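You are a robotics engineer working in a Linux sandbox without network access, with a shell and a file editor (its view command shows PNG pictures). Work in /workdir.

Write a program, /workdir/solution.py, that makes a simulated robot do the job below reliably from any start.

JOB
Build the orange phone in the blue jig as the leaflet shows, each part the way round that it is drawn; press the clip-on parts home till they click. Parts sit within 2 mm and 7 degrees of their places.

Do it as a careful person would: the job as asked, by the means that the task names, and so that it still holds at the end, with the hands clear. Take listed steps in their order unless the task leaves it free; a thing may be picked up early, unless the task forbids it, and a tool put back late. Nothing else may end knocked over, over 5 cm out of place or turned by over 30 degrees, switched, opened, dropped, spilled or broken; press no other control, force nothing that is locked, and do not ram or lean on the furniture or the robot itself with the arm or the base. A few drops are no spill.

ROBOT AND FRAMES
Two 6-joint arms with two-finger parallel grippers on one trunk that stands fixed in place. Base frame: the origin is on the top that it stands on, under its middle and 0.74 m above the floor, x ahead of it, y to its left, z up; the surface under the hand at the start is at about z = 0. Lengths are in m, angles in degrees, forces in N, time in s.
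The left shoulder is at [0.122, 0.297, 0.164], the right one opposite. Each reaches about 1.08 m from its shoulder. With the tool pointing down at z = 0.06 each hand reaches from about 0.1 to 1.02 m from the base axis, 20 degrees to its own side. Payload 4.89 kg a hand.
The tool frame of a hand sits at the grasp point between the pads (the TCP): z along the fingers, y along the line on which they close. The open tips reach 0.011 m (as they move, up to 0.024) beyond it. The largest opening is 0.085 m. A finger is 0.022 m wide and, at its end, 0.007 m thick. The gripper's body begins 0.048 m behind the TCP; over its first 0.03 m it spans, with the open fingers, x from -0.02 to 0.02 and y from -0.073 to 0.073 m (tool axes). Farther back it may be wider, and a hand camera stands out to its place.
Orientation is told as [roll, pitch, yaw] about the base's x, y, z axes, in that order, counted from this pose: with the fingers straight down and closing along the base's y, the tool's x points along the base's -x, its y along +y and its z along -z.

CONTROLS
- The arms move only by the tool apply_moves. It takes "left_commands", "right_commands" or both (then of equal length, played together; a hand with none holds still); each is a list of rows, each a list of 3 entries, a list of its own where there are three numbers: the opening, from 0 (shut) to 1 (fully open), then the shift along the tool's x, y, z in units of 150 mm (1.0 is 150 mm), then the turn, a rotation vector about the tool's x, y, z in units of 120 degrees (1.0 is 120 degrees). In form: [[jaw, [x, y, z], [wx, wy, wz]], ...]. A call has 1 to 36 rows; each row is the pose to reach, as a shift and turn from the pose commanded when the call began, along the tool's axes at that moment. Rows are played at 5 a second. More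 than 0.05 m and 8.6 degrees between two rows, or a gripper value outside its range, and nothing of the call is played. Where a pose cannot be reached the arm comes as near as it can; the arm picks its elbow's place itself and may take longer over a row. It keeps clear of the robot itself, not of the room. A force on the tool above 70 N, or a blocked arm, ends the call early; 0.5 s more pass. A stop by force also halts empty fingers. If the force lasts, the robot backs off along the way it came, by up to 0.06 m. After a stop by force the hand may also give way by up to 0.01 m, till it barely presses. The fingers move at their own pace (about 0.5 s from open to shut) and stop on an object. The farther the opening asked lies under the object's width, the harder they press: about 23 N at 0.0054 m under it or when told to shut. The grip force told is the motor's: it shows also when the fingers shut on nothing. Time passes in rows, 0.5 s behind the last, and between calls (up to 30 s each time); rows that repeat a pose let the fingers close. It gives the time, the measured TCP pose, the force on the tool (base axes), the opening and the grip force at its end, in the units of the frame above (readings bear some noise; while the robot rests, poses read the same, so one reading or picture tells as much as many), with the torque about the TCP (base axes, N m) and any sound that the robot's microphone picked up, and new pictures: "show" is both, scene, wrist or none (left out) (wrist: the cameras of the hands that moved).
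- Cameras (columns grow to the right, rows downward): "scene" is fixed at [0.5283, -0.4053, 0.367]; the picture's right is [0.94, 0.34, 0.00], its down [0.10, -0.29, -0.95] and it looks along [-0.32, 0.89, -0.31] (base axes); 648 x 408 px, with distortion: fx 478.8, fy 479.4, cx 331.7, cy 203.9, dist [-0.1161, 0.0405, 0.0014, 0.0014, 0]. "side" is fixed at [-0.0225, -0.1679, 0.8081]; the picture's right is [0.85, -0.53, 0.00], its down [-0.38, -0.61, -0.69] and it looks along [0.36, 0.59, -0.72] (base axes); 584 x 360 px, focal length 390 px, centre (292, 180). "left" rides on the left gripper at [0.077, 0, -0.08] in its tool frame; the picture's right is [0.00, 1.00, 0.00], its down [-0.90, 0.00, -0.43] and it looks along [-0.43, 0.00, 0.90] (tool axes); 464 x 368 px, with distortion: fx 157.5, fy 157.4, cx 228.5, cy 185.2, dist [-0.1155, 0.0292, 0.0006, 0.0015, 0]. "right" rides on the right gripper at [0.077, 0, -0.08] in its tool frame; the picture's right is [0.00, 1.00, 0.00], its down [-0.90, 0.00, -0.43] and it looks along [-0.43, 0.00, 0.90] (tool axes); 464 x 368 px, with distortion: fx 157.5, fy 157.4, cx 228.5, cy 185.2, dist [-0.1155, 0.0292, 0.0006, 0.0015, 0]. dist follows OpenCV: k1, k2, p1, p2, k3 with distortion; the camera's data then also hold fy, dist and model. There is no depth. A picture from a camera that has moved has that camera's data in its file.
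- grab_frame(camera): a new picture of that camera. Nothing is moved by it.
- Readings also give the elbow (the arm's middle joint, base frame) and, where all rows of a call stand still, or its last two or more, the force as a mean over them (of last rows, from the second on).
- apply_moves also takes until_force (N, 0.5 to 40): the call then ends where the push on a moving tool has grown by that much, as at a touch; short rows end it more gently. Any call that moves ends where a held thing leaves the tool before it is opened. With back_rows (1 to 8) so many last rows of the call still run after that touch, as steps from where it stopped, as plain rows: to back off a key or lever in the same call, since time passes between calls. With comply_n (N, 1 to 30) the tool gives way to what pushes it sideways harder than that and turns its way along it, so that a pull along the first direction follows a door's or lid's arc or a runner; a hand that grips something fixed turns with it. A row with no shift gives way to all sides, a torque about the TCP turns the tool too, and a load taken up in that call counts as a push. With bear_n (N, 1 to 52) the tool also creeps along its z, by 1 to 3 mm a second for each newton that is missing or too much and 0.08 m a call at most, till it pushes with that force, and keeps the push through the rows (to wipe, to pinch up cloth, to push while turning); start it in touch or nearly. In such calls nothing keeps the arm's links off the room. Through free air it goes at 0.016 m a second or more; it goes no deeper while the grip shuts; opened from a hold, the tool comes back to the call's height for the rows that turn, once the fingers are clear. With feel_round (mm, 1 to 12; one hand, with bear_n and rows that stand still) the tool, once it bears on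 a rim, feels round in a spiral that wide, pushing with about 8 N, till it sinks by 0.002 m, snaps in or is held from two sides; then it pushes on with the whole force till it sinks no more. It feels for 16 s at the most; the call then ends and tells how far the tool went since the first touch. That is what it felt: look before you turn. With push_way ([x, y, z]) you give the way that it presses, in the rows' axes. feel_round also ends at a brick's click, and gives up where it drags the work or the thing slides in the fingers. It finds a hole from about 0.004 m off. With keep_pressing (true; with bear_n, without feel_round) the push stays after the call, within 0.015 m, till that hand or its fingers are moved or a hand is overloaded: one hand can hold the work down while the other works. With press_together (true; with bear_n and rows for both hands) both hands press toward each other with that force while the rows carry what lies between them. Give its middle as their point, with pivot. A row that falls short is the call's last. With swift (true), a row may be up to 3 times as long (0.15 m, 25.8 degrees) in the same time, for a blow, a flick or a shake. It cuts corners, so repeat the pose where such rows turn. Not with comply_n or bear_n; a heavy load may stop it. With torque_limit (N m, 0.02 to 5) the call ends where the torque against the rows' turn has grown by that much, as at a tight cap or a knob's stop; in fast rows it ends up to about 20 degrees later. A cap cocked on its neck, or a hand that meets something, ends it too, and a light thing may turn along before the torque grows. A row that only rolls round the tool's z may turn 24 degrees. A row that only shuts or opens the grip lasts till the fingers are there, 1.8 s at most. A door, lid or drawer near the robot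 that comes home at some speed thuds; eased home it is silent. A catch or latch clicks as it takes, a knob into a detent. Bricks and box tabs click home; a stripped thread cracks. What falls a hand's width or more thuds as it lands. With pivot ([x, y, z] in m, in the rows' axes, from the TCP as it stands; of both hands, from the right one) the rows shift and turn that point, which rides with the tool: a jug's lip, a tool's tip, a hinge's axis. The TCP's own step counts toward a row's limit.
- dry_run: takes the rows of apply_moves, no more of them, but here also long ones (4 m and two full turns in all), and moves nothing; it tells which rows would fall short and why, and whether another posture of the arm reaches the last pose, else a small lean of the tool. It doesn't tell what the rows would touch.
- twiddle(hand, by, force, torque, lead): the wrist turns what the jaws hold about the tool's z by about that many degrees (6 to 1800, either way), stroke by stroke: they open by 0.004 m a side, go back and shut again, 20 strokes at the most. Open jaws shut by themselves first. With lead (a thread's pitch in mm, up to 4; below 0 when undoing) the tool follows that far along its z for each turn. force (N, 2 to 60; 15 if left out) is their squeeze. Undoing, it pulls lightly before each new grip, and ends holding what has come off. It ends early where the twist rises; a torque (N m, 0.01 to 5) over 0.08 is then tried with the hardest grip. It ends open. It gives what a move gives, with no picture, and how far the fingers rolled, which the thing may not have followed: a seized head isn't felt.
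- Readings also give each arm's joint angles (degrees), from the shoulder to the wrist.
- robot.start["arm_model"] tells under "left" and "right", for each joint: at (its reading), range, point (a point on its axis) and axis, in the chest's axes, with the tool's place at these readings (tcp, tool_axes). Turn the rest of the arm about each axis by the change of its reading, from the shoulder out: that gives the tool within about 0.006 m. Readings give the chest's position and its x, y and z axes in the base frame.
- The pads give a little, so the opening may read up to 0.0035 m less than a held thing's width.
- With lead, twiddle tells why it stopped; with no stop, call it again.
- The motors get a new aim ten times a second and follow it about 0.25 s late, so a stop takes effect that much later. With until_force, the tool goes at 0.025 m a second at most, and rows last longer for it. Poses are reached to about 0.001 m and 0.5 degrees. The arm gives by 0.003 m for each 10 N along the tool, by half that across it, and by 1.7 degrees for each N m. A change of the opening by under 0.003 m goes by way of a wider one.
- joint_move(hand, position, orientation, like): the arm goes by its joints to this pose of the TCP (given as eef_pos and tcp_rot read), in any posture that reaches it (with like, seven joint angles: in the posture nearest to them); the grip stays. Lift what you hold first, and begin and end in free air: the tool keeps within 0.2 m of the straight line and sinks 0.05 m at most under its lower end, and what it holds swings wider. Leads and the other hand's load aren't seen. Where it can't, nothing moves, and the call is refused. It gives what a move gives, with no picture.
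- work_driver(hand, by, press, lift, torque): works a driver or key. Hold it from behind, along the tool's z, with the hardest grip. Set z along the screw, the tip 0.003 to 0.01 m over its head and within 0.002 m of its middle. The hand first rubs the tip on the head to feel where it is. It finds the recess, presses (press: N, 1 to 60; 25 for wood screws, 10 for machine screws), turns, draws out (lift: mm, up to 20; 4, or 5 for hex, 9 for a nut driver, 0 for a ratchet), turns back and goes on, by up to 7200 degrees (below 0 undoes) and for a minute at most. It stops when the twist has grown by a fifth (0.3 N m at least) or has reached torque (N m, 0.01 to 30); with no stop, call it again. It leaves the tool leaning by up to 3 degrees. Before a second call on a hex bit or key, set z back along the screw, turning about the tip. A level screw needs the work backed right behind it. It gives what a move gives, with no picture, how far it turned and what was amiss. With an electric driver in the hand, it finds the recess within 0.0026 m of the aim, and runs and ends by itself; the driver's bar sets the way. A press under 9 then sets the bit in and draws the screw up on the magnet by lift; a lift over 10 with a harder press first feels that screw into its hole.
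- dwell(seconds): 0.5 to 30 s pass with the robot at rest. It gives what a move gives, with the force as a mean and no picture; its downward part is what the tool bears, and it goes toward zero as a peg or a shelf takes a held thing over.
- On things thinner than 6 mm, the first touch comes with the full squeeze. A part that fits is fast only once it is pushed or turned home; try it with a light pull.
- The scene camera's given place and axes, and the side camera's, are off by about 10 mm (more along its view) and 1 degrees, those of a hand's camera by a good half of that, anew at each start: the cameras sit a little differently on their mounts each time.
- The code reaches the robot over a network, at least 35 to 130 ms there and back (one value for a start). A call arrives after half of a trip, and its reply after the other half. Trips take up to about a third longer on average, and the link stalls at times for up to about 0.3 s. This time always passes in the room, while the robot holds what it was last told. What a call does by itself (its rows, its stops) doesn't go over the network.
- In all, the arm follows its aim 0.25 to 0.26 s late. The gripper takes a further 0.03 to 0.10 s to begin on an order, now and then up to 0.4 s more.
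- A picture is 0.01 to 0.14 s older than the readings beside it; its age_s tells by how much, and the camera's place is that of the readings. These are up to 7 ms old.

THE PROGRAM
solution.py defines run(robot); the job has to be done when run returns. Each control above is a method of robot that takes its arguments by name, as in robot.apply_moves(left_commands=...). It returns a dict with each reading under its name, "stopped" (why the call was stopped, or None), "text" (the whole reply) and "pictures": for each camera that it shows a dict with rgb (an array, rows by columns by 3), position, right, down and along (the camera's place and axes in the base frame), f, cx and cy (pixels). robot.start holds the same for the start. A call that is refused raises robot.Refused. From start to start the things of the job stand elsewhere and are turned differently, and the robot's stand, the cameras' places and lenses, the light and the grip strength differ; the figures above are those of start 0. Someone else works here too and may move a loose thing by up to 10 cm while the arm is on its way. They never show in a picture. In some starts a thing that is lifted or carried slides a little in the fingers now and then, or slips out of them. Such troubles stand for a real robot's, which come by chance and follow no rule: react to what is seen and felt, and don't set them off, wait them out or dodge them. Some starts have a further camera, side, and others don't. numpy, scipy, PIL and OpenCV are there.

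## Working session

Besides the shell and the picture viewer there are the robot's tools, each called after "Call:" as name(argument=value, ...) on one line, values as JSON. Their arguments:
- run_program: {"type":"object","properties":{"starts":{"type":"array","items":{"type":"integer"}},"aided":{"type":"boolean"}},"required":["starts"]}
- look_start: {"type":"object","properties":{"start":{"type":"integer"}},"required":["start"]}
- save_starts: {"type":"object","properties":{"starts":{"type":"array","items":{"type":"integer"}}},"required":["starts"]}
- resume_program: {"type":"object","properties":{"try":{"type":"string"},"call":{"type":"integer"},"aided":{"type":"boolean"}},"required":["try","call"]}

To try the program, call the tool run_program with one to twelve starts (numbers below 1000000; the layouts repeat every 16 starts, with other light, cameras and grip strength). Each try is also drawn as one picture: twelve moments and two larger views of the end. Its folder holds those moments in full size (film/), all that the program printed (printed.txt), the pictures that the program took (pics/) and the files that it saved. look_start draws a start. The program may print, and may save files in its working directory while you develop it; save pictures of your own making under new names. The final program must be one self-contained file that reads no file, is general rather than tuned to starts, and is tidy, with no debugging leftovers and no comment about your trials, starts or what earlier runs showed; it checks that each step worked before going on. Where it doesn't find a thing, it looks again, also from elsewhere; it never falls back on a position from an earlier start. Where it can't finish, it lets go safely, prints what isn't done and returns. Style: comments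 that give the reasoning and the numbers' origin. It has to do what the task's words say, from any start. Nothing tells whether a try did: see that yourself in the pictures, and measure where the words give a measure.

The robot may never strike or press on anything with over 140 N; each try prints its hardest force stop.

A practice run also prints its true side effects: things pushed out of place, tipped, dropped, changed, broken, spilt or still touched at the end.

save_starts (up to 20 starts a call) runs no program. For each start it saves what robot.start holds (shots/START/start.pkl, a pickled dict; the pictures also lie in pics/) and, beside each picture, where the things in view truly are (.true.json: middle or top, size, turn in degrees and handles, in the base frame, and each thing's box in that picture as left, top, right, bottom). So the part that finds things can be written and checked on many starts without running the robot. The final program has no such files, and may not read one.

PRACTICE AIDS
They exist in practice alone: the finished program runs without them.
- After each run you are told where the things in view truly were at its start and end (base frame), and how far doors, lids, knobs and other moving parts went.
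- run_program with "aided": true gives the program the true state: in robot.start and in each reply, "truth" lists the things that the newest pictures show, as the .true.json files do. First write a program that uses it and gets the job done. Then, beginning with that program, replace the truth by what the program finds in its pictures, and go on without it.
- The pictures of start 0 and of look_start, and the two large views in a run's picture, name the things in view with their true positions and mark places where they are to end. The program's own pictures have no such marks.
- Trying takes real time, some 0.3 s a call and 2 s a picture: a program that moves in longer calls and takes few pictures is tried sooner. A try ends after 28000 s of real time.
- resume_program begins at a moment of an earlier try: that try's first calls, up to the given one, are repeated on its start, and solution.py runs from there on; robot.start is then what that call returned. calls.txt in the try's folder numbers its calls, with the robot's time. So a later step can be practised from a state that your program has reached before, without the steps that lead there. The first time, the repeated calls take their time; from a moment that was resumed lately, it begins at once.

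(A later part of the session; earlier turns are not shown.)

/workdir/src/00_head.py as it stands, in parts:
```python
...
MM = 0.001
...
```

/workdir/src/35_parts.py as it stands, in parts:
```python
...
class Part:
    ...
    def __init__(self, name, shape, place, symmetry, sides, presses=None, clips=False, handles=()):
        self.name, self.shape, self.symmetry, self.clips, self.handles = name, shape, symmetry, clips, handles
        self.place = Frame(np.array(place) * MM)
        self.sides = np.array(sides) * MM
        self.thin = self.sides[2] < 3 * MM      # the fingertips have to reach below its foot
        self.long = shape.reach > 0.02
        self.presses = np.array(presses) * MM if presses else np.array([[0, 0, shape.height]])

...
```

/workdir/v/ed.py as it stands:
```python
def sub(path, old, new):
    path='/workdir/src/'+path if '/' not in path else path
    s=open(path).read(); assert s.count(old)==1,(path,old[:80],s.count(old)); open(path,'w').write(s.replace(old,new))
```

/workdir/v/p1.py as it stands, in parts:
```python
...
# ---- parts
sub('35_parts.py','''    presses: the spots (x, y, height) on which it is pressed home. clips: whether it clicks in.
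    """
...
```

```bash
cd /workdir; cat devwrap.py x_drop.py v/offl.py v/looks.py; cat src/38_search.py
```

```text
import pickle, time, sys, builtins, traceback
np.set_printoptions(suppress=True, linewidth=200, precision=2)
TAG, CALLS, RESUME = ['survey'], [0], None
_LOGF = open('log.txt', 'a')
def print(*a, **k):
    builtins.print(*a, file=_LOGF, flush=True)
def say(*a):
    builtins.print(*a); print(*a)
_take_in = Hand.take_in
def _logged(self, picture):
    f = sys._getframe(1); names = []
    while f and len(names) < 5: names.append(f.f_code.co_name); f = f.f_back
    pic = dict(picture); pic['rgb'] = cv2.imencode('.png', np.asarray(picture['rgb'], np.uint8))[1]
    entry = dict(tag=TAG[0], by=names, side=self.side, opening=self.opening, pic=pic, mount=(self.mount.error.p, self.mount.error.R), time=self.rig.reply['time_s'])
    with open('views.pkl', 'ab') as fh: pickle.dump(entry, fh)
    return _take_in(self, picture)
Hand.take_in = _logged
class Counting:
    def __init__(self, robot): self._r = robot; self.start = robot.start; self.Refused = robot.Refused
    def __getattr__(self, name):
        def call(**kw):
            CALLS[0] += 1
            r = getattr(self._r, name)(**kw)
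            with open('replies.pkl', 'ab') as fh: pickle.dump((CALLS[0], TAG[0], kw, {k: v for k, v in r.items() if k not in ('pictures', 'text')}), fh)
            odd = [l for l in r['text'].splitlines() if not l.startswith(('time_s', 'left_', 'right_', 'chest', 'head pan', 'stops so far', 'hardest press', 'heard: snap')) and 'joints allow' not in l and 'as much as was asked' not in l]
            if odd: print('   >>', CALLS[0], ' / '.join(odd)[:300])
            return r
        return call
_rig_init = Rig.__init__
Rig.__init__ = lambda self, robot: _rig_init(self, Counting(robot))
def checkpoint(name, finder, built):
    rig = finder.rig
    st = dict(calls=CALLS[0], built=[p.name for p in built], room=rig.room.solids, jig=(finder.jig.p, finder.jig.R),
              leads={p.name: l for p, l in finder.leads.items()}, walls=(finder.side_wall, finder.back_wall, finder.leaflet.p, finder.leaflet.R),
              hands={s: dict(mount=(h.mount.error.p, h.mount.error.R), bench=h.bench, phone=(h.phone.p, h.phone.R), bias=h.bias, jaw=h.jaw, aim=(h.aim.p, h.aim.R)) for s, h in rig.hands.items() if h.phone})
    try: allst = pickle.load(open('ck.pkl', 'rb'))
    except FileNotFoundError: allst = {}
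    allst[name] = st; pickle.dump(allst, open('ck.pkl', 'wb')); print(f'== {name}: call {CALLS[0]} t {rig.reply["time_s"]:.0f} cpu {time.process_time():.0f}')
def restore(robot, run, name):
    st = pickle.load(open(f'/workdir/runs/{run}/ck.pkl', 'rb'))[name]; CALLS[0] = st['calls']
    rig = Rig(robot); finder = Finder.__new__(Finder); finder.rig = rig; finder.jig = Frame(*st['jig']); rig.room.solids = st['room']
    finder.side_wall, finder.back_wall = st['walls'][:2]; finder.leaflet = Frame(*st['walls'][2:]); finder.overview = []; finder.known = {}
    for s, d in st['hands'].items():
        h = rig.hands[s]; h.mount.error = Frame(*d['mount']); h.mount.known = True; h.bench = d['bench']; h.phone = Frame(*d['phone']); h.bias = d['bias']; h.jaw = d['jaw']; h.aim = Frame(*d['aim'])
    with open(f'/workdir/runs/{run}/views.pkl', 'rb') as fh:
        for _ in range(16):
            e = pickle.load(fh); pic = dict(e['pic']); pic['rgb'] = cv2.imdecode(pic['rgb'], 1)
            finder.overview.append(View(pic, rig.hands[e['side']].mount, e['side'], e['opening']))
    finder.built = [p for p in PARTS if p.name in st['built']]; finder.relief = Relief(finder.built); finder.upset = finder.astray = False; finder.record = None
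    finder.wanted = [p for p in PARTS if p not in finder.built]; finder.leads = {p: st['leads'][p.name] for p in finder.wanted}
    return finder
def true_thing(rig, name):
    tr = rig.reply.get('truth') or []; tr = tr.get('things', tr) if isinstance(tr, dict) else tr
    t = [t for t in tr if t['name'].endswith(name.replace('camera cover', 'bezel'))]
    return t[0] if t else None
_hold, _seat, _fit_in, _recognise, _set_down = Fitter.check_hold, Fitter.check_seat, Fitter.fit_in, Finder.recognise, Fitter.set_down
def _hold2(self, plan):
    hand, held = plan.hand, self.held
    try: return _hold(self, plan)
    finally:
        t = true_thing(self.rig, self.part.name)
        if t: print('      T in hand', ((hand.tool @ held).inverse()(t['centre']) * 1e3).round(1), f"yaw {wrap(t['yaw'] - (hand.tool @ held).yaw, self.part.symmetry or 1):.0f} tilt {t.get('tilt')}")
def _seat2(self, hand, view):
    try: return _seat(self, hand, view)
    finally:
        t = true_thing(self.rig, self.part.name); f = true_thing(self.rig, 'phone frame')
        if t and f:
            F = Frame(f['centre'], turn_z(f['yaw']))
            print('      T placed', ((F.inverse()(t['centre']) - self.part.place.p) * 1e3).round(1), f"yaw {wrap(t['yaw'] - f['yaw']):.0f} tilt {t.get('tilt')}")
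def _recognise2(self, hand, views, part, point):
    t = true_thing(self.rig, part.name)
    if t: print('      T lies', (np.array(t['centre']) * 1e3).round(1), f"yaw {t['yaw']} tilt {t.get('tilt')} z {t.get('foot_top_z')} asked {(point[:2] * 1e3).round()} jig {(self.jig.inverse()(t['centre'])[:2] * 1e3).round()} call {CALLS[0]}")
    with open('looks.pkl', 'ab') as fh: pickle.dump(dict(name=part.name, time=self.rig.reply['time_s'], point=point, true=t, upset=self.upset, astray=self.astray, built=len(self.built), side=hand.side, bench=hand.bench, phone=(hand.phone.p, hand.phone.R), call=CALLS[0], all=self.rig.reply.get('truth')), fh)
    return _recognise(self, hand, views, part, point)
DROP, RNG, OUT = dict(rate=0.0, only=None, span=(0, 1.15), lean=0.6, last=None), [None], []
def _set_down2(self, plan, goal, hover, seating=False):
    rng, hand = RNG[0], plan.hand
    if seating and not hasattr(self, 'dropped') and (not DROP['only'] or self.part.name in DROP['only']) and rng.random() < DROP['rate']:
        tool = goal @ self.held.inverse(); tips = [[s * FINGER_HALF_WIDTH, 0, fingertip(hand.opening)] for s in BOTH]
        up = lambda t: t.shifted(max(0, self.rig.highest + HEADROOM - t([*tips, *np.array(hand.load)[:, :3]])[:, 2].min()) * UP)
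        over = up(tool.shifted((hover + 0.012) * UP)); hand.go(up(hand.tool), [tool, over]); path = hand.path_to(over)
        if path:
            self.dropped = True
            k = int(np.clip(rng.uniform(*DROP['span']) * len(path), 1, len(path)))
            hand.follow(path[:k]) if k > 1 else None
            way = unit(np.r_[path[-1].p[:2] - path[0].p[:2], 0] + 1e-9) if k < len(path) else unit(np.r_[rng.normal(size=2), 0]) * 0.5
            if not self.part.long and rng.random() < DROP['lean']:
                leaned = hand.aim @ Frame(R=turn_by([0, -np.sign(plan.lean + 1e-3 * rng.normal()) * rng.uniform(15, 35), 0])); leaned = up(leaned)
                p = hand.path_to(leaned)
                if p: hand.follow(p)
            start, shut = hand.aim, hand.jaw; steps = [start.shifted(way * d) for d in (0.005, 0.015, 0.028, 0.03)]
            if min(hand.room_for(steps)) < 0.003: steps = [start] * 4
            hand.rows(steps, jaws=[shut, shut, min(shut + 0.012, 0.085), min(shut + 0.012, 0.085)]); hand.set_jaw(shut)
            print(f'  INJECT {self.part.name} at {(hand.tool.p * 1e3).round()} call {CALLS[0]}')
            raise Trouble('injected slip')
    return _set_down(self, plan, goal, hover, seating)
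def _fit_in2(self):
    if not self.finder.built and not RESUME: checkpoint('jig', self.finder, [])
    TAG[0] = self.part.name
    ok = _fit_in(self)
    checkpoint(self.part.name, self.finder, self.finder.built + [self.part] * ok)
    if hasattr(self, 'dropped') or not ok: OUT.append(f"{self.part.name} {len(self.planner.tried)}{'' if ok else ' FAILED'}")
    if self.part.name == DROP['last']: raise Trouble('enough')
    return ok or (DROP['rate'] > 0 and self.part.name not in ('phone frame', 'main board', 'back cover') and len([o for o in OUT if 'FAILED' in o]) < 4)
Fitter.check_hold, Fitter.check_seat, Fitter.fit_in, Finder.recognise, Fitter.set_down = _hold2, _seat2, _fit_in2, _recognise2, _set_down2
_run = run
def run(robot):
    RNG[0] = np.random.default_rng(int(robot.start['pictures']['left']['rgb'].sum()) if robot.start.get('pictures', {}).get('left') else 1)
    try:
        if RESUME:
            finder = restore(robot, *RESUME)
            while finder.wanted and Fitter(finder).fit_in(): finder.tick_off()
            withdraw(finder.rig); print('Not done:', [p.name for p in finder.wanted])
        else: _run(robot)
    except Exception: say(traceback.format_exc()[-900:])
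    lines = open('log.txt').read().splitlines(); names = tuple('  ' + p.name + ':' for p in PARTS)
    odd = [l[:150] for l in lines if (l.startswith(names + ('stopping',)) and not DROP['rate']) or 'leant' in l or 'to be found' in l]
    builtins.print('\n'.join(odd[:8] + ['; '.join(OUT)] + lines[-1:]))
DROP.update(rate=1.0, only=[p.name for p in PARTS if p.name not in ('phone frame', 'main board')])
from looks import *
class FakeRig: pass
def finder_for(l):
    st=ck(l['run'])['jig']; rig=FakeRig(); rig.room=Room(); rig.room.solids=st['room']
    f=Finder.__new__(Finder); f.rig=rig; f.jig=Frame(*st['jig']); f.built=PARTS[:l['built']]; f.wanted=PARTS[l['built']:]; f.relief=Relief(f.built)
    f.upset=l['upset']; f.astray=l.get('astray',l['upset']); f.known={}
    h=FakeRig(); h.side=l['side']; h.bench=l['bench']; h.phone=Frame(*l['phone'])
    return f,h
if __name__=='__main__':
  for run in sys.argv[1:]:
    for l in looks(run):
        if not l['upset'] or not l['true'] or np.linalg.norm((np.array(l['true']['centre'])-l['point'])[:2])>0.05: continue
        f,h=finder_for(l); t=l['true']; print(run,l['name'],l['call'],(np.array(t['centre'])*1e3),t['yaw'],t['tilt'],t['foot_top_z'])
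        f.recognise(h,l['views'],l['part'],l['point'])
import sys; sys.path.insert(0,'/workdir')
from dev import *
def looks(run):
    fh=open(f'/workdir/runs/{run}/looks.pkl','rb'); L=[]
    while True:
        try: L.append(pickle.load(fh))
        except EOFError: break
    V=loadviews(run)
    for l in L:
        vs=[v for v in V if v.time<=l['time']+1e-6 and v.side==l['side']]; l['views']=vs[-2:]; l['run']=run; l['part']=BY[l['name']]
        l['earlier']=[v for v in V if v.time<vs[-2].time]
    return L
def show(L,name,r=None,cols=6,out=210):
    ims=[]
    for l in L:
        c=l['true']['centre'] if l['true'] else l['point']
        for v in l['views'][:1]:
            ims.append(label(crop(v,c,r or l['part'].shape.reach+0.02,out)*1.2,f"{l['run'][-2:]} {l['name'][:9]} {l['call']} t{l['true'] and l['true'].get('tilt')}"))
    save(name,tile(ims,cols))
if __name__=='__main__':
    L=[l for run in sys.argv[1:] for l in looks(run) if l['upset']]
    show(L,'a',cols=4,out=320)
# ----------------------------------------------------------------------------------------------
# Searching pictures for a shape
# ----------------------------------------------------------------------------------------------
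SEARCH_LEVEL = 0.012        # about the middle between the tops of parts on the bench and on pedestals
TRAY = np.array([133, 144, 127], np.float32)
GRAIN = 10                  # the variance that the pictures' grain leaves in a cell


def templates(shape, paints, symmetry, step, pixel):
    """For each yaw: the shape's colours from straight above, the ground's share, and a window round it."""
    half = int(shape.reach / step) + 4
    shares = shape.draw(np.array([0, 0, 1.0]), np.zeros(2), (2 * half + 1,) * 2, step)
    # From one yaw to the next the far corner moves by about two cells.
    yaws = np.linspace(0, symmetry, max(1, round(np.radians(symmetry) * shape.reach / step / 2)), endpoint=False)
    for paint in paints:
        layers = blur(np.dstack([shares @ paint @ COLOUR_AXES, 1 - shares[..., 0], shape.lettered(shares)]), 0.8)
        layers[..., 1:3] = blur(layers[..., 1:3], 0.7 * pixel / step)     # the cameras smear hue more than brightness
        for yaw in yaws:
            turned = cv2.warpAffine(layers, cv2.getRotationMatrix2D((half, half), yaw, 1), layers.shape[:2])
            cover, text = turned[..., 3], turned[..., 4]
            shade = 1 - 0.4 * blur(cover, 0.004 / step)     # a soft shadow lies round each thing
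            yield yaw, turned[..., :3].transpose(2, 0, 1), (1 - cover) * shade, np.minimum(1, 3 * blur(cover, 1.5)) - 0.9 * text


def strangeness(ground):
    """Squared distance of colours (first axis) from those of bench, tray or both, in light or shade."""
    usual = np.array([BENCH, TRAY]) @ COLOUR_AXES
    amounts = np.tensordot(np.linalg.pinv(usual.T), ground, 1)
    light = amounts.sum(0)
    tray = np.clip(amounts[1] / np.maximum(light, 0.1), -0.2, 1.1)
    return ((ground - np.clip(light, 0.55, 1.5) * np.tensordot(usual.T, [1 - tray, tray], 1)) ** 2).sum(0)


def search(view, shape, symmetry, count, near=None, within=0.0, any_ground=False):
    """The places in a view that look most like the shape: (score, point, yaw) each.

    The score is the share of the contrast in the window that the shape explains, given the best ground
    colour and brightness. The points lie at SEARCH_LEVEL, or as high as the point to stay near.
    """
    centre = Frame([*view.camera.p[:2], SEARCH_LEVEL] if near is None else near)
    height = view.camera.p[2] - centre.p[2]
    step = max(0.9 * height / view.focal[0], np.ptp(shape.points[:, :2], axis=0).min() / (10 if near is None else 16))
    # Unless it is to stay near a point, the search goes out to 45 degrees from the vertical.
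    size = cv2.getOptimalDFTSize(2 * int(((height if near is None else within) + shape.reach) / step) + 9)
    fine = 1 if step < 1.5 * height / view.focal[0] else 3
    image, valid = view.plan(centre, (fine * size,) * 2, step / fine)
    image = blur(cv2.resize(image, (size, size), interpolation=cv2.INTER_AREA), 0.5) @ COLOUR_AXES
    valid = cv2.resize(valid.astype(np.float32), (size, size), interpolation=cv2.INTER_AREA)
    image, power, valid = [rfft2(layers) for layers in (image.transpose(2, 0, 1), (image ** 2).sum(-1), valid)]

    def summed(spectrum):
        """For each place of the template's corner, the sum over the template."""
        return irfft2(spectrum, (size, size))[..., :size - len(window) + 1, :size - len(window) + 1]

    best = best_yaw = 0
    paints = shape.paints[:1] if near is None else shape.paints
    for yaw, paint, ground, window in templates(shape, paints, symmetry, step, height / view.focal[0]):
        area, bare = window.sum(), np.sum(ground ** 2 * window)
        overlap = np.tensordot(paint, ground * window, 2)[:, None, None] / bare
        paint = paint - ground * overlap
        kernels = rfft2(np.array([*paint * window, ground * window / bare, window]), (size, size)).conj()
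        along, round_it = summed((image * kernels[:3]).sum(0)), summed(image * kernels[3])
        norm, total = np.sum(paint ** 2 * window), summed(power * kernels[4])
        gain = np.clip(along / norm, *BRIGHTNESS)
        miss = total - bare * (round_it ** 2).sum(0) - 2 * gain * along + gain ** 2 * norm
        miss += 0 if any_ground else bare * strangeness(round_it - gain * overlap)
        contrast = total - (summed(image * kernels[4]) ** 2).sum(0) / area
        score = 1 - (miss + GRAIN * area) / (contrast + GRAIN * area)
        score[summed(valid * kernels[4]) < 0.9 * area] = 0
        best, best_yaw = np.maximum(best, score), np.where(score > best, yaw, best_yaw)
    found = []
    for _ in range(count):
        cell = np.unravel_index(best.argmax(), best.shape)
        if best[cell] > 0:
            found.append((best[cell], centre([*(np.array(cell) - (len(best) - 1) / 2) * step, 0]), best_yaw[cell]))
        cv2.circle(best, (int(cell[1]), int(cell[0])), len(window) // 2, 0, -1)
    return found
```

```bash
cd /workdir/v; python3 - <<'E'
from ed import sub
sub('35_parts.py', "self.thin = self.sides[2] < 3 * MM      # the fingertips have to reach below its foot\n        self.long = shape.reach > 0.02", "self.thin = sides[2] < 3                # the fingertips have to reach below its foot\n        self.long = bool(shape.reach > 0.02)")
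E
cat ed.py; cd ..; grep -n "self.thin =\|self.long =" src/35_parts.py; grep -n "\] \* \|\* (not\|\* bool" src/*.py | grep -v "np\.\|MM" | cut -c1-200; ./build.sh devwrap.py x_drop.py; cd v; time python3 offl.py 036_start64 036_start65 2>&1 | tail -30
```

```text
def sub(path, old, new):
    path='/workdir/src/'+path if '/' not in path else path
    s=open(path).read(); assert s.count(old)==1,(path,old[:80],s.count(old)); open(path,'w').write(s.replace(old,new))
82:        self.thin = sides[2] < 3                # the fingertips have to reach below its foot
83:        self.long = bool(shape.reach > 0.02)
src/40_kin.py:139:    yaw = SIDE[side] * (heading + roll)
src/40_kin.py:141:    centre = SHOULDER[:2] * [1, SIDE[side]]
src/40_kin.py:160:    return tool_frame([x, SIDE[side] * y, z], SIDE[side] * (heading + roll))
src/40_kin.py:206:        outward += [first] * bool(first)
src/40_kin.py:207:        inward += [last] * bool(last)
src/50_rig.py:70:                for s, jaw in zip(steps, jaws or [self.jaw] * len(steps))]
src/50_rig.py:77:        return self.play([Frame()] * rows, **options)
src/50_rig.py:107:        self.aim = self.tool.shifted([0, 0, -self.force[2] * GIVE])
src/50_rig.py:203:                        tool.p[2] = max(tool.p[2], TRAVEL_HEIGHT - LEEWAY * (not self.load))
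src/60_grips.py:112:        for obstacles in [relief] + [neighbours] * bool(grip.lean):
src/70_find.py:38:    turn, softs = "Z" * bool(stance.symmetry), SOFTS if stance.long else SOFTS[1:]
src/70_find.py:51:    for index, (x, y) in enumerate([(0, 0), (12, 0), (-12, 0), (0, 10), (0, -10)] * stance.long):
src/70_find.py:53:            guess = level @ Frame([0, 0, 0.004 * bool(index)], turn_by([x, y, 0]))
src/70_find.py:194:                yaw = SIDE[hand.side] * (posture(hand.side, [tool_frame(self.jig.p, 0)])[2][0] + roll)
src/70_find.py:223:        yield from open_leads(leads[1:2] * (not last_seen))
src/70_find.py:324:        aside = above.tool.R[:, 1] * (-1 if ray @ above.tool.R[:, 1] > 0 else 1)
src/80_work.py:123:                plan.cost += 0.5 * bool(index)
src/80_work.py:152:            hand, ends = plan.hand, [plan.tool] + [plan.hand.phone @ self.part.place @ plan.grip.tool] * (not plan.ferry)
src/80_work.py:174:            hand = plan.hand if plan else max(hands, key=lambda hand: SIDE[hand.side] * point[1])
src/80_work.py:337:        pose, (compared,) = fit([view], part.shape, seat, "xy" + "Z" * bool(part.symmetry), SOFTS[1:])
036_start64 phone frame 118 [293. 583.  11.] -93.0 1 [0.006, 0.016]
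  left seen [0: [292.5 581.8   5.2] -94 tilt 0.0 0.49 0.40]
036_start64 phone frame 136 [293. 582.  11.] -94.0 1 [0.006, 0.016]
  left seen [0: [293.  581.3   5.2] -94 tilt 0.0 0.48 0.40]
036_start64 phone frame 177 [293. 582.  11.] -94.0 1 [0.006, 0.016]
  left seen [0: [293.3 581.1   5.2] -94 tilt 0.0 0.56 0.43]
036_start65 phone frame 123 [306. 264.  16.] -95.0 13 [0.005, 0.027]
  right seen [0: [305.1 264.1  11.2] -95 tilt 13.0 0.67 0.61]
036_start65 phone frame 137 [313. 262.  15.] -95.0 11 [0.006, 0.025]
  right seen [0: [312.6 262.6  10.4] -95 tilt 11.3 0.73 0.63]
036_start65 phone frame 154 [315. 263.  15.] -96.0 10 [0.006, 0.024]
  left seen [0: [312.9 262.3   9.9] -96 tilt 10.9 0.70 0.59]
036_start65 phone frame 170 [315. 262.  15.] -96.0 10 [0.006, 0.024]
  left seen [0: [313.5 261.7   9.8] -96 tilt 9.5 0.71 0.60]
036_start65 phone frame 187 [320. 262.  12.] -97.0 4 [0.006, 0.018]
  left seen [0: [318.7 261.2   7.1] -97 tilt 4.0 0.73 0.59]
036_start65 phone frame 226 [320. 262.  12.] -97.0 4 [0.006, 0.018]
  left seen [0: [318.9 260.9   6.9] -97 tilt 4.6 0.70 0.60]
036_start65 phone frame 282 [320. 262.  12.] -97.0 4 [0.006, 0.018]
  left seen [0: [318.8 261.2   7. ] -97 tilt 4.6 0.69 0.55]
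real	0m48.825s
user	0m48.396s
sys	0m0.271s
```

```bash
cd /workdir; cat src/00_head.py src/10_view.py src/30_fit.py; cat dev.py lib.py
```

```text
"""Builds the orange phone in the blue jig, part by part in the leaflet's order.

The hand cameras find the bench, the jig and each part by drawing its shape and comparing that with
their pictures. Whichever hand has the better reach takes the part, lets it down by feel, looks at it
in its place and presses it home. Lengths are in m and angles in degrees, unless a comment says otherwise.
"""
from copy import copy
from functools import cache, cached_property
from itertools import islice, product

import cv2
import numpy as np
from scipy.fft import irfft2, rfft2
from scipy.spatial.transform import Rotation

MM = 0.001
BOTH = (1, -1)
UP = np.array([0, 0, 1.0])


class Trouble(Exception):
    """A step did not work out; the message says what was seen or felt."""


def wrap(angle, period=360.0):
    """The angle (degrees) brought into -period/2 .. period/2."""
    return (angle + period / 2) % period - period / 2


def turn_z(angle):
    c, s = np.cos(np.radians(angle)), np.sin(np.radians(angle))
    return np.array([[c, -s, 0], [s, c, 0], [0, 0, 1.0]])


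def turn_by(vector):
    """Rotation matrix of a rotation vector in degrees."""
    return cv2.Rodrigues(np.radians(np.asarray(vector, float)))[0]


def turn_of(matrix):
    """Rotation vector in degrees of a rotation matrix."""
    return Rotation.from_matrix(matrix).as_rotvec(degrees=True)


def yaw_of(matrix):
    return np.degrees(np.arctan2(matrix[1, 0], matrix[0, 0]))


def unit(vector):
    return vector / np.linalg.norm(vector, axis=-1, keepdims=True)


class Frame:
    """A rigid placement: origin p (m) and axes R (columns)."""

    def __init__(self, p=(0, 0, 0), R=None):
        self.p = np.array(p, float)
        self.R = np.eye(3) if R is None else np.array(R, float)

    def __matmul__(self, other):
        return Frame(self.p + self.R @ other.p, self.R @ other.R)

    def __call__(self, points):
        return np.asarray(points, float) @ self.R.T + self.p

    def inverse(self):
        return Frame(-self.R.T @ self.p, self.R.T)

    def shifted(self, by):
        return Frame(self.p + by, self.R)

    @property
    def yaw(self):
        return yaw_of(self.R)

    @property
    def tilt(self):
        return np.degrees(np.arccos(min(1.0, abs(self.R[2, 2]))))


# ----------------------------------------------------------------------------------------------
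# Pictures
# ----------------------------------------------------------------------------------------------
BENCH = np.array([85, 120, 92], np.float32)       # all pictures are scaled so that the bench has this colour


def tint(image):
    """Colour without brightness: log of red and of blue over green."""
    logs = np.log(image + 4.0)
    return logs[..., ::2] - logs[..., 1:2]


def balanced(image):
    """The picture without its colour cast and exposure, judged by the green bench that shows in each."""
    pixels = cv2.resize(image, None, fx=0.25, fy=0.25, interpolation=cv2.INTER_AREA).reshape(-1, 3)
    tints = tint(pixels)
    green = (tints[:, 0] < -0.15) & (tints[:, 1] < -0.03) & (pixels[:, 1] > 30)
    return image * BENCH / np.median(pixels[green], 0) if green.sum() > 100 else image


class Mount:
    """Where a camera truly sits, relative to the place that its pictures state."""

    def __init__(self):
        self.error = Frame()
        self.known = False


class View:
    """One picture of a hand's camera, with that camera, the tool and its opening."""

    def __init__(self, picture, mount, side, opening):
        self.image = balanced(np.asarray(picture["rgb"], np.float32))
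        self.focal = np.array([picture["f"], picture.get("fy", picture["f"])])
        self.centre = np.array([picture["cx"], picture["cy"]])
        self.distortion = np.array(picture.get("dist", np.zeros(5)), float)
        u, _, vt = np.linalg.svd(np.array([picture["right"], picture["down"], picture["along"]]).T)
        self.stated = Frame(picture["position"], u @ vt)
        self.mount, self.side, self.opening = mount, side, opening
        self.tool = self.stated @ STATED_CAMERA.inverse()
        self._free = None

    @property
    def camera(self):
        return self.stated @ self.mount.error

    def project(self, points, camera=None):
        """Pixels of points in the base frame; far off the picture for points outside the lens's field."""
        camera = camera or self.camera
        local = (points - camera.p) @ camera.R
        x, y = np.moveaxis(local[..., :2] / np.maximum(local[..., 2:], 1e-4), -1, 0)
        k1, k2, p1, p2, k3 = self.distortion
        r2 = np.minimum(x * x + y * y, 7.0)
        gain = 1 + r2 * (k1 + r2 * (k2 + r2 * k3))
        bent = np.stack([x * gain + 2 * p1 * x * y + p2 * (r2 + 2 * np.minimum(x * x, 7.0)),
                         y * gain + 2 * p2 * x * y + p1 * (r2 + 2 * np.minimum(y * y, 7.0))], -1)
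        return np.clip(bent * self.focal + self.centre, -2000, 2000)

    @property
    def free(self):
        """1 where the picture shows the scene, 0 where the own gripper may hide it."""
        if self._free is None:
            self._free = np.ones(self.image.shape[:2], np.uint8)
            for corners in gripper_boxes(self.opening):
                self.hide(corners)
            if not self.mount.known:        # the camera may sit 0.01 m off, which is 12 pixels at the fingers
                self._free = cv2.erode(self._free, np.ones((27, 27), np.uint8))
        return self._free

    def hide(self, corners):
        """Leaves out what lies behind a convex body with these corners (tool axes)."""
        outline = cv2.convexHull(self.project(self.tool(corners)).astype(np.float32))
        cv2.fillConvexPoly(self.free, (16 * outline).round().astype(np.int32), 0, shift=4)

    def plan(self, frame, size, step):
        """The picture as seen square-on to a frame's xy plane, and where it is valid.

        The result is centred on the frame; rows run along its x, columns along its y.
        """
        x, y = np.meshgrid(*[(np.arange(n) - (n - 1) / 2) * step for n in size], indexing="ij")
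        pixels = self.project(frame(np.stack([x, y, 0 * x], -1))).astype(np.float32)
        image = cv2.remap(self.image, pixels, None, cv2.INTER_LINEAR, borderMode=cv2.BORDER_REPLICATE)
        return image, cv2.remap(self.free, pixels, None, cv2.INTER_NEAREST) > 0


# The hand camera as the task states it: its place on the tool, and its right, down and along.
STATED_CAMERA = Frame([0.077, 0, -0.08], np.array([[0, 1, 0], [-0.9025, 0, -0.4307], [-0.4307, 0, 0.9025]]).T)


def fingertip(opening):
    """How far the tips reach beyond the TCP: the linkage swings them on an arc (measured by touch)."""
    return np.interp(opening, [0, 0.01, 0.017, 0.026, 0.034, 0.043, 0.051, 0.061, 0.069, 0.085],
                     [0.0238, 0.0243, 0.0241, 0.0237, 0.0231, 0.0221, 0.0208, 0.0186, 0.0163, 0.011])


def gripper_boxes(opening):
    """Corners (tool axes) of convex pieces that cover the fingers, their linkage and the body."""
    tip, pad = fingertip(opening), opening / 2
    pieces = [[(0.0115, pad, pad + 0.009, tip), (0.0115, pad, pad + 0.011, tip - 0.038)],
              [(0.009, pad + 0.004, pad + 0.016, tip - 0.004), (0.009, pad + 0.004, pad + 0.022, tip - 0.038)],
              [(0.015, pad + 0.001, pad + 0.03, tip - 0.034), (0.02, 0.004, 0.075, -0.06)]]
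    boxes = [np.array([[sx * x, sy * y, z] for x, y0, y1, z in piece for y in (y0, y1) for sx in (1, -1)])
             for piece in pieces for sy in (1, -1)]
    return boxes + [np.array([[x, y, z] for x in (-0.02, 0.02) for y in (-0.04, 0.04) for z in (-0.048, -0.08)])]


# ----------------------------------------------------------------------------------------------
# Shapes, and fitting them to pictures
# ----------------------------------------------------------------------------------------------
# Typical colours of top faces in balanced pictures.
PALETTE = dict(
    ground=(0, 0, 0), black=(39, 42, 38), glass=(32, 35, 32), plate=(80, 90, 84), post=(38, 42, 40), grey=(84, 91, 83),
    white=(160, 171, 152), steel=(155, 163, 143), gold=(170, 155, 85), brass=(165, 148, 72), copper=(155, 100, 52),
    red=(125, 47, 36), orange=(170, 97, 38), rust=(108, 55, 18), yellow=(158, 143, 50), cream=(180, 182, 138),
    green=(48, 116, 77), board=(38, 80, 48), teal=(48, 85, 82), blue=(45, 82, 115), navy=(50, 70, 100),
    azure=(47, 84, 130), purple=(72, 52, 92), slate=(48, 54, 52), lens=(32, 34, 48), ring=(32, 36, 35), leg=(22, 28, 24), hole=(35, 38, 31),
    text=(77, 112, 106))
METALS = ("steel", "brass", "copper", "gold")
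GLARE = (170, 180, 158)     # seen from straight above, metal shines up to this white
BRIGHTNESS = (0.6, 1.6)     # a face in shade or with a sheen has this share of its typical brightness
# Brightness, red against green, blue against both. Gloss and shade hardly change hue, so it counts more.
COLOUR_AXES = np.array([[0.33, 0.33, 0.33], [2.5, -2.5, 0], [-1.25, -1.25, 2.5]], np.float32).T


def box(x, y, length, width, corner=0.0):
    """Outline (mm) of a rectangle about x, y with rounded corners."""
    angles = np.radians([q * 90 + a for q in range(4) for a in ((0, 22.5, 45, 67.5, 90) if corner else (45,))])
    signs = np.repeat([[1, 1], [-1, 1], [-1, -1], [1, -1]], len(angles) // 4, 0)
    return [x, y] + signs * [length / 2 - corner, width / 2 - corner] + corner * np.c_[np.cos(angles), np.sin(angles)]


def disc(x, y, diameter):
    angles = np.radians(np.arange(0, 360, 15))
    return [x, y] + diameter / 2 * np.c_[np.cos(angles), np.sin(angles)]


def solid(outline, bottom, top, colour, foot=None):
    """A convex block between two heights (mm); foot is its outline at the bottom, if that differs."""
    rings = [np.c_[ring, np.full(len(ring), z)] * MM for ring, z in ((outline, top), (outline if foot is None else foot, bottom))]
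    return [(*rings, colour)]


def mark(outline, height, colour):
    """A flat print, or a hole, on a face."""
    return solid(outline, height + 0.01, height + 0.01, colour)


class Shape:
    """Blocks in a part's own axes: x along the phone to its bottom end, z up from the part's foot.

    level is the height (mm) of the face that shows most; sag is how far the foot hangs below a pedestal.
    """

    FINE = 3            # samples per cell and axis when drawing
    SIDE_SHADE = 0.6    # upright faces get about this share of a top face's light

    def __init__(self, level, *solids, sag=0.0):
        self.level, self.sag, self.face = level * MM, sag * MM, UP
        self.solids = sorted(sum(solids, []), key=lambda s: s[0][0, 2])
        self.colours = ["ground"] + sorted({colour for _, _, colour in self.solids})
        self.points = np.vstack([ring for top, foot, _ in self.solids for ring in (top, foot)])
        self.reach = np.linalg.norm(self.points[:, :2], axis=1).max()
        self.height = self.points[:, 2].max()
        paint = np.array([PALETTE[colour] for colour in self.colours], np.float32)
        metal = np.isin(self.colours, METALS)[:, None]
        self.paints = [paint]
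        if metal.any() and self.reach < 0.013:      # on the larger things metal is a small share
            self.paints.append(np.where(metal, np.minimum(1.3 * paint + 55, GLARE), paint).astype(np.float32))

    def tumbled(self, turn):
        """The shape as it lies after this rotation, with its lowest point at z = 0."""
        turned = self.points @ turn.T
        place, solids = Frame([*-(turned.min(0) + turned.max(0))[:2] / 2, -turned[:, 2].min()], turn), []
        for top, foot, colour in self.solids:
            corners = place(np.vstack([top, foot]))
            upper = corners[corners[:, 2] > corners[:, 2].max() - 0.3 * np.ptp(corners[:, 2]) - 1e-9]
            solids.append((upper[cv2.convexHull(np.float32(upper[:, :2] / MM), returnPoints=False)[:, 0]], corners, colour))
        widest = max((top for top, _, _ in solids), key=lambda top: cv2.contourArea(np.float32(top[:, :2] / MM)))
        shape = Shape(widest[:, 2].max() / MM, solids)
        shape.solids, shape.face = solids, turn @ UP
        return shape

    def cast(self, points, eye):
        """Where the rays from the eye through these points meet the level."""
        return eye[:2] + (points[:, :2] - eye[:2]) * (eye[2] - self.level) / np.maximum(eye[2] - points[:, 2:], MM)

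    def lettered(self, shares):
        """The share of each cell that is not to be compared: text differs by maker, a lens by the lamp in it."""
        return shares @ np.isin(self.colours, ("text", "lens")).astype(np.float32)

    def draw(self, eye, middle, size, step):
        """Each colour's share of each cell of a plan (as View.plan gives it), seen from the eye."""
        canvas = np.zeros(np.multiply(size, self.FINE), np.uint8)
        origin = (np.array(canvas.shape) - 1) / 2
        for top, foot, colour in self.solids[::1 if eye @ self.face > 0 else -1]:      # the farthest first
            rings = [((self.cast(ring, eye) - middle) * self.FINE / step + origin)[:, ::-1] for ring in (top, foot)]
            # Filling includes the outline's own samples, so it is drawn in by half a sample.
            rings = [((r - 0.5 * np.sign(np.round(r - r.mean(0), 3))) * 16).round().astype(np.int32) for r in rings]
            index = 2 * self.colours.index(colour)
            if foot[:, 2].min() < top[0, 2]:
                cv2.fillConvexPoly(canvas, cv2.convexHull(np.vstack(rings)), index + 1, shift=4)
            cv2.fillConvexPoly(canvas, rings[0], index, shift=4)
        rows, columns = np.ogrid[:canvas.shape[0], :canvas.shape[1]]
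        count = 2 * len(self.colours)
        cells = (rows // self.FINE * size[1] + columns // self.FINE) * count + canvas
        shares = np.bincount(cells.ravel(), minlength=size[0] * size[1] * count).reshape(*size, count)
        shares = shares.astype(np.float32) / self.FINE ** 2
        return shares[..., ::2] + self.SIDE_SHADE * shares[..., 1::2]


def blur(image, sigma):
    return cv2.GaussianBlur(image, (0, 0), sigma).reshape(image.shape)


class Comparison:
    """A shape drawn at a pose and compared with a view.

    Each colour's value is solved for, and only detail of about the size soft (m) or a pixel is
    compared, so light, colour cast, gloss and soft shadows hardly matter. Gives the normal equations
    (weight, pull) for a small shift and turn of the shape about its origin in the base's axes.
    """

    def __init__(self, view, shape, pose, soft=0.0):
        eye = pose.inverse()(view.camera.p)
        pixel = np.linalg.norm(eye - [0, 0, shape.level]) / view.focal[0]
        smooth = np.hypot(0.6 * pixel, soft)
        sigma = step = np.hypot(0.45 * pixel, smooth)       # the camera's own blur is about 0.45 pixels
        outline = shape.cast(shape.points, eye)
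        low, high = outline.min(0) - 5 * sigma, outline.max(0) + 5 * sigma
        middle, size = (low + high) / 2, np.minimum((high - low) / step, 900).astype(int) + 1
        fine = 1 if step < 1.2 * pixel else 3
        image, valid = view.plan(pose @ Frame([*middle, shape.level]), fine * size, step / fine)
        centres = np.s_[fine // 2::fine, fine // 2::fine]
        image, valid = blur(image, fine * smooth / step)[centres].copy(), valid[centres]
        shares = blur(shape.draw(eye, middle, size, step), 0.96)
        clear = cv2.erode(valid.astype(np.float32), np.ones((3, 3), np.uint8))[..., None]
        clear[shape.lettered(shares) > 0.25] = 0
        valid = (clear[..., 0] > 0) & (blur(shares[..., 0], 1.5) < 0.995)
        self.weight, self.pull, self.explained = np.zeros((6, 6)), np.zeros(6), 0.0
        self.shape, self.shares, self.colours = shape, shares[valid], image[valid] @ COLOUR_AXES
        if valid.sum() < 40:
            return
        means = (shares[valid] ** 3).T @ image[valid] / ((shares[valid] ** 3).sum(0)[:, None] + 1e-9)
        detail, layers = [a - 0.9 * blur(a * clear, 2.5) / (blur(clear, 2.5) + 1e-4) for a in (image, shares)]
        seen, drawn = detail[valid], layers[valid]
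        trust = np.ones((len(seen), 1), np.float32)
        for _ in range(2):
            ridge = 0.15 * np.eye(len(means))
            colours = np.linalg.solve(drawn.T @ (drawn * trust) + ridge, drawn.T @ (seen * trust) + ridge @ means)
            miss = seen - drawn @ colours.astype(np.float32)
            energy = np.zeros(size, np.float32)
            energy[valid] = (miss ** 2).sum(1)
            # Glints, neighbours and hard shadows leave large misses; those places count less.
            scale = 2 * energy[valid].mean() + 3.0
            trust = 1 / (1 + blur(energy, 1.0)[valid][:, None] / scale)
        predicted = layers @ colours.astype(np.float32)
        slopes = [cv2.Sobel(predicted, cv2.CV_32F, dx, 1 - dx, ksize=1)[valid] / (2 * step) for dx in (0, 1)]
        x, y = ((np.argwhere(valid) - (size - 1) / 2) * step + middle).T
        z, one, nil = shape.level + 0 * x, 1 + 0 * x, 0 * x
        rise = np.stack([nil, nil, one, y, -x, nil], 1) / (eye[2] - shape.level)
        motion = [np.stack([one, nil, nil, nil, z, -y], 1) + rise * (x - eye[0])[:, None],
                  np.stack([nil, one, nil, -z, nil, x], 1) + rise * (y - eye[1])[:, None]]
        # Neighbouring cells share their errors, so about ten of them count as one measurement.
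        trust = trust[:, 0] / (10 * np.sum(trust * miss ** 2) / trust.sum() + 10)
        for slope, moves in zip(slopes, motion):
            self.pull -= moves.T @ (trust * (slope * miss).sum(1))
            for other_slope, other_moves in zip(slopes, motion):
                self.weight += moves.T @ (other_moves * (trust * (slope * other_slope).sum(1))[:, None])
        axes = np.kron(np.eye(2), pose.R)
        self.weight, self.pull = axes @ self.weight @ axes.T, axes @ self.pull
        self.explained = 1 - np.sum(miss ** 2) / np.sum((seen - seen.mean(0)) ** 2)

    @property
    def likeness(self):
        """Like explained, but in the shape's usual colours: only the ground's and the brightness are free."""
        if not self.explained:
            return 0.0
        misses = []
        for paint in self.shape.paints:
            terms = np.dstack([self.shares[:, :1, None] * np.eye(3), self.shares @ paint @ COLOUR_AXES])
            amounts = np.linalg.lstsq(terms.reshape(-1, 4), self.colours.ravel(), rcond=None)[0]
            amounts[3] = np.clip(amounts[3], *BRIGHTNESS)
            misses.append(np.sum((terms @ amounts - self.colours) ** 2))
        return 1 - min(misses) / np.sum((self.colours - self.colours.mean(0)) ** 2)


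def nudged(pose, change):
    """A pose shifted and turned about its origin by a six-vector (m, radians; base axes)."""
    return Frame(pose.p + change[:3], turn_by(np.degrees(change[3:])) @ pose.R)


def offset(pose, reference):
    return np.r_[pose.p - reference.p, np.radians(turn_of(pose.R @ reference.R.T))]


SOFTS = (1.2 * MM, 0.6 * MM, 0.0)     # blurred pictures pull from farther off, sharp ones tell most


def fit(views, shape, guess, free, softs=SOFTS):
    """The pose at which the shape agrees best with the views, and the last comparisons.

    free names what may change, in the guess's own axes: x, y, z for shifts and X, Y, Z for turns.
    """
    moves = np.kron(np.eye(2), guess.R)[:, ["xyzXYZ".index(name) for name in free]]
    # A weak pull (5 mm, 10 degrees) toward the guess keeps in place what the pictures do not tell.
    prior = np.diag(1 / np.repeat([5 * MM, np.radians(10)], 3) ** 2)
    pose = guess
    for soft in softs:
        for _ in range(6):
            compared = [Comparison(view, shape, pose, soft) for view in views]
            weight = prior + sum(c.weight for c in compared)
            pull = sum(c.pull for c in compared) - prior @ offset(pose, guess)
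            change = moves @ np.linalg.solve(moves.T @ weight @ moves, moves.T @ pull)
            moved = np.linalg.norm(change[:3]) + shape.reach * np.linalg.norm(change[3:])
            pose = nudged(pose, change * min(1.0, (2 * soft + MM) / (moved + 1e-9)))
            if moved < 0.03 * MM + 0.15 * soft:
                break
    return pose, compared


def calibrate(views, shape, pose):
    """Finds a hand camera's mount, and the place and yaw of a shape lying level, from views of it."""
    mount = views[0].mount
    for soft in np.repeat([6, 3, 1.2, 0.0], 5) * MM:
        weight, pull = np.diag(1 / np.repeat([0.02, 0.05, 0.05], 3) ** 2), np.zeros(9)
        for view in views:
            # To a picture, moving the camera is the same as moving the shape the other way.
            camera, moves = view.camera, np.zeros((6, 9))
            moves[:3, :3] = moves[3:, 3:6] = -camera.R
            moves[:3, 3:6] = -np.cross(camera.R.T, pose.p - camera.p).T
            moves[0, 6] = moves[1, 7] = moves[5, 8] = 1
            compared = Comparison(view, shape, pose, soft)
            weight += moves.T @ compared.weight @ moves
            pull += moves.T @ compared.pull
        change = np.linalg.solve(weight, pull)
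        mount.error = mount.error @ nudged(Frame(), change[:6])
        pose = nudged(pose, np.r_[change[6:8], 0, 0, 0, change[8]])
    return pose, [Comparison(view, shape, pose).explained for view in views]
from lib import *
from PIL import Image
def save(name,im,scale=1,interp=cv2.INTER_CUBIC):
    im=np.clip(im,0,255).astype(np.uint8)
    if scale!=1: im=cv2.resize(im,None,fx=scale,fy=scale,interpolation=interp)
    Image.fromarray(im).save('/workdir/v/'+name+'.png')
def tile(ims,cols,pad=2):
    h=max(i.shape[0] for i in ims)+pad; w=max(i.shape[1] for i in ims)+pad
    rows=(len(ims)+cols-1)//cols
    out=np.zeros((rows*h,cols*w,3),np.float32)
    for k,i in enumerate(ims):
        if i.ndim==2: i=np.repeat(i[...,None],3,2)
        out[k//cols*h:k//cols*h+i.shape[0],k%cols*w:k%cols*w+i.shape[1]]=i
    return out
def label(im,text,at=(2,12),col=(255,255,0),s=0.4):
    im=np.ascontiguousarray(np.clip(im,0,255).astype(np.uint8)); cv2.putText(im,text,at,0,s,col,1,cv2.LINE_AA); return im
def startof(s): return pickle.load(open(f'/workdir/shots/{s}/start.pkl','rb'))
def views_of(path,mounts=None,tags=None):
    mounts=mounts or {s:Mount() for s in SIDE}
    out=[]
    for tag,side,r in pickle.load(open(path,'rb')):
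        if tags is None or tag in tags:
            v=View(r['pictures'][side],mounts[side],side,r[side+'_gripper_width']); v.tag=tag; v.reply=r; out.append(v)
    return out
def mount9():
    m=Mount(); m.error=Frame(np.array([3.42,-8.44,2.32])*MM,turn_by([-0.17,-0.04,-0.36])); m.known=True
    return {'right':m,'left':Mount()}
def ortho(V,F,size,st,n=6,steep=0.0,power=2):
    g=[]
    for v in V:
        d=unit(v.camera.p-F.p)@F.R[:,2]
        g.append(v.grain(F.p) if d>steep else 1)
    idx=np.argsort(g)[:n]
    acc=np.zeros((*size,3));W=np.zeros(size)
    for i in idx:
        if g[i]>=1: continue
        im,ok=V[i].plan(F,size,st); w=ok/(g[i]*1e3)**power
        acc+=im*w[...,None];W+=w
    return acc/(W[...,None]+1e-9)
def crop(v,p,r=0.015,out=200):
    c=v.project(np.array(p)); d=np.linalg.norm(np.array(p)-v.camera.p)
    half=max(np.abs(v.project(np.array(p)+r*v.camera.R[:,:2].T)-c).max(),6)
    s=out/2/half
    M=np.array([[s,0,out/2-s*c[0]],[0,s,out/2-s*c[1]]])
    return cv2.warpAffine(v.image,M,(out,out),flags=cv2.INTER_CUBIC)
P9={'jack':(0.273,-0.345,.018),'earpiece':(0.335,-0.345,.018),'finger':(0.397,-0.344,.017),'selfie':(0.459,-0.344,.018),
       'copper':(0.459,-0.282,.017),'motor':(0.397,-0.282,.018),'camcover':(0.335,-0.283,.018),'speaker':(0.273,-0.283,.018),
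       'maincam':(0.272,-0.221,.018),'square':(0.334,-0.221,.017),'pedestal':(0.397,-0.221,.013),'wide':(0.458,-0.22,.018),
       'card':(0.147,-0.117,.004),'port':(0.282,0.143,.016)}
def gridded(im,st,every=5,gain=1):
    """im rows along x, cols along y -> shown with x to the right, y up"""
    im=np.clip(im.transpose(1,0,2)[::-1]*gain,0,255).astype(np.uint8).copy(); H,W=im.shape[:2]
    px=lambda x:(W-1)/2+x*MM/st; py=lambda y:(H-1)/2-y*MM/st
    for x in range(-120,121,every):
        for y in range(-120,121,every):
            c=(int(round(px(x))),int(round(py(y))))
            if 0<=c[0]<W and 0<=c[1]<H: cv2.circle(im,c,1,(0,255,255) if x%10==0 and y%10==0 else (255,255,255),-1 )
        if x%10==0: im=label(im,str(x),(int(px(x))-8,H-3),s=0.35); im=label(im,str(x),(1,int(py(x))+4),s=0.35)
    return im
def sweep(V,F,size,st,zs,n=8):
    g=[v.grain(F.p) if unit(v.camera.p-F.p)[2]>0.6 else 1 for v in V]; idx=[i for i in np.argsort(g)[:n] if g[i]<1.0e-3]
    out=[]
    for z in zs:
        ims=[];oks=[]
        for i in idx:
            im,ok=V[i].plan(Frame([*F.p[:2],z],F.R),size,st); im=np.log(im+10); im=cv2.GaussianBlur(im,(0,0),0.3e-3/st)-cv2.GaussianBlur(im,(0,0),1e-3/st); ims.append(im*ok[...,None])
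        out.append((np.sum(ims,0)**2).sum()/(np.array(ims)**2).sum()/len(idx))
    return zs[np.argmax(out)],max(out),len(idx)
def loadviews(run,tag=None,final=True):
    out=[]; fh=open(f'/workdir/runs/{run}/views.pkl','rb'); E=[]
    while True:
        try: E.append(pickle.load(fh))
        except EOFError: break
    mounts={}
    for e in E:
        m=mounts.setdefault(e['side'],Mount()); m.error=Frame(*e['mount']); m.known=True
    try:
        for side,h in list(ck(run).values())[-1]['hands'].items(): mounts.setdefault(side,Mount()).error=Frame(*h['mount'])
    except FileNotFoundError: pass
    for e in E:
        if tag is None or e['tag']==tag or e['tag'] in (tag if isinstance(tag,(list,tuple)) else ()):
            pic=dict(e['pic']); pic['rgb']=cv2.imdecode(pic['rgb'],1)
            v=View(pic,mounts[e['side']],e['side'],e['opening']); v.tag=e['tag']; v.by=e['by']; v.time=e['time']; out.append(v)
    return out
def ck(run): return pickle.load(open(f'/workdir/runs/{run}/ck.pkl','rb'))
def rundir(n): return glob.glob(f'/workdir/runs/{n:03d}_*')[0].split('/')[-1]
BY={p.name:p for p in PARTS}
def replies(run):
    fh=open(f'/workdir/runs/{run}/replies.pkl','rb'); E=[]
    while True:
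        try: E.append(pickle.load(fh))
        except EOFError: return E
def trace(run,lo,hi,name=None):
    for n,tag,kw,r in replies(run):
        if lo<=n<=hi:
            side='left' if 'left_commands' in kw else 'right'; rows=kw.get(side+'_commands',[])
            T=Frame(r[side+'_eef_pos'],Rotation.from_euler('xyz',r[side+'_tcp_rot'],degrees=True).as_matrix()@DOWN)
            tr=r.get('truth') or []; tr=tr.get('things',tr) if isinstance(tr,dict) else tr
            t=[t for t in tr if t['name'].endswith(name or tag)]
            rel=f"rel {(T.inverse()(t[0]['centre'])*1e3).round(1)} yaw {wrap(t[0]['yaw']-T.yaw):.0f} tilt {t[0].get('tilt')}" if t else ''
            print(n,side[0],len(rows),{k:v for k,v in kw.items() if 'commands' not in k and k!='push_way'},f"t{r['time_s']:.1f}",(T.p*1e3).round(1),f"w{r[side+'_gripper_width']*1e3:.1f} f{r[side+'_gripper_force']}",np.array(r[side+'_force']),rel,(r['stopped'] or '')[:16])
def unpack(d):
    if not d: return None
    v=View.__new__(View); v.image=d['image'].astype(np.float32); v.focal=d['focal']; v.centre=d['centre']; v.distortion=d['distortion']; v.stated=Frame(*d['stated'])
    v.mount=Mount(); v.mount.error=Frame(*d['mount']); v.mount.known=True; v.side=d['side']; v.opening=d['opening']; v.tool=v.stated@STATED_CAMERA.inverse(); v._free=None
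    return v
def loadpairs(path='/workdir/v/pairs.pkl'):
    D=pickle.load(open(path,'rb'))
    for d in D: d['views']=[unpack(v) for v in d['views']]; d['hover']=unpack(d['hover']); d['part']=BY[d['name']]; d['c']=np.array(d['true']['centre'])
    return D
import glob
for _f in sorted(glob.glob('/workdir/src/[0-9]*.py')): exec(compile(open(_f).read(),_f,'exec'))
import pickle,json,sys,time
np.set_printoptions(suppress=True,linewidth=200,precision=4)
```

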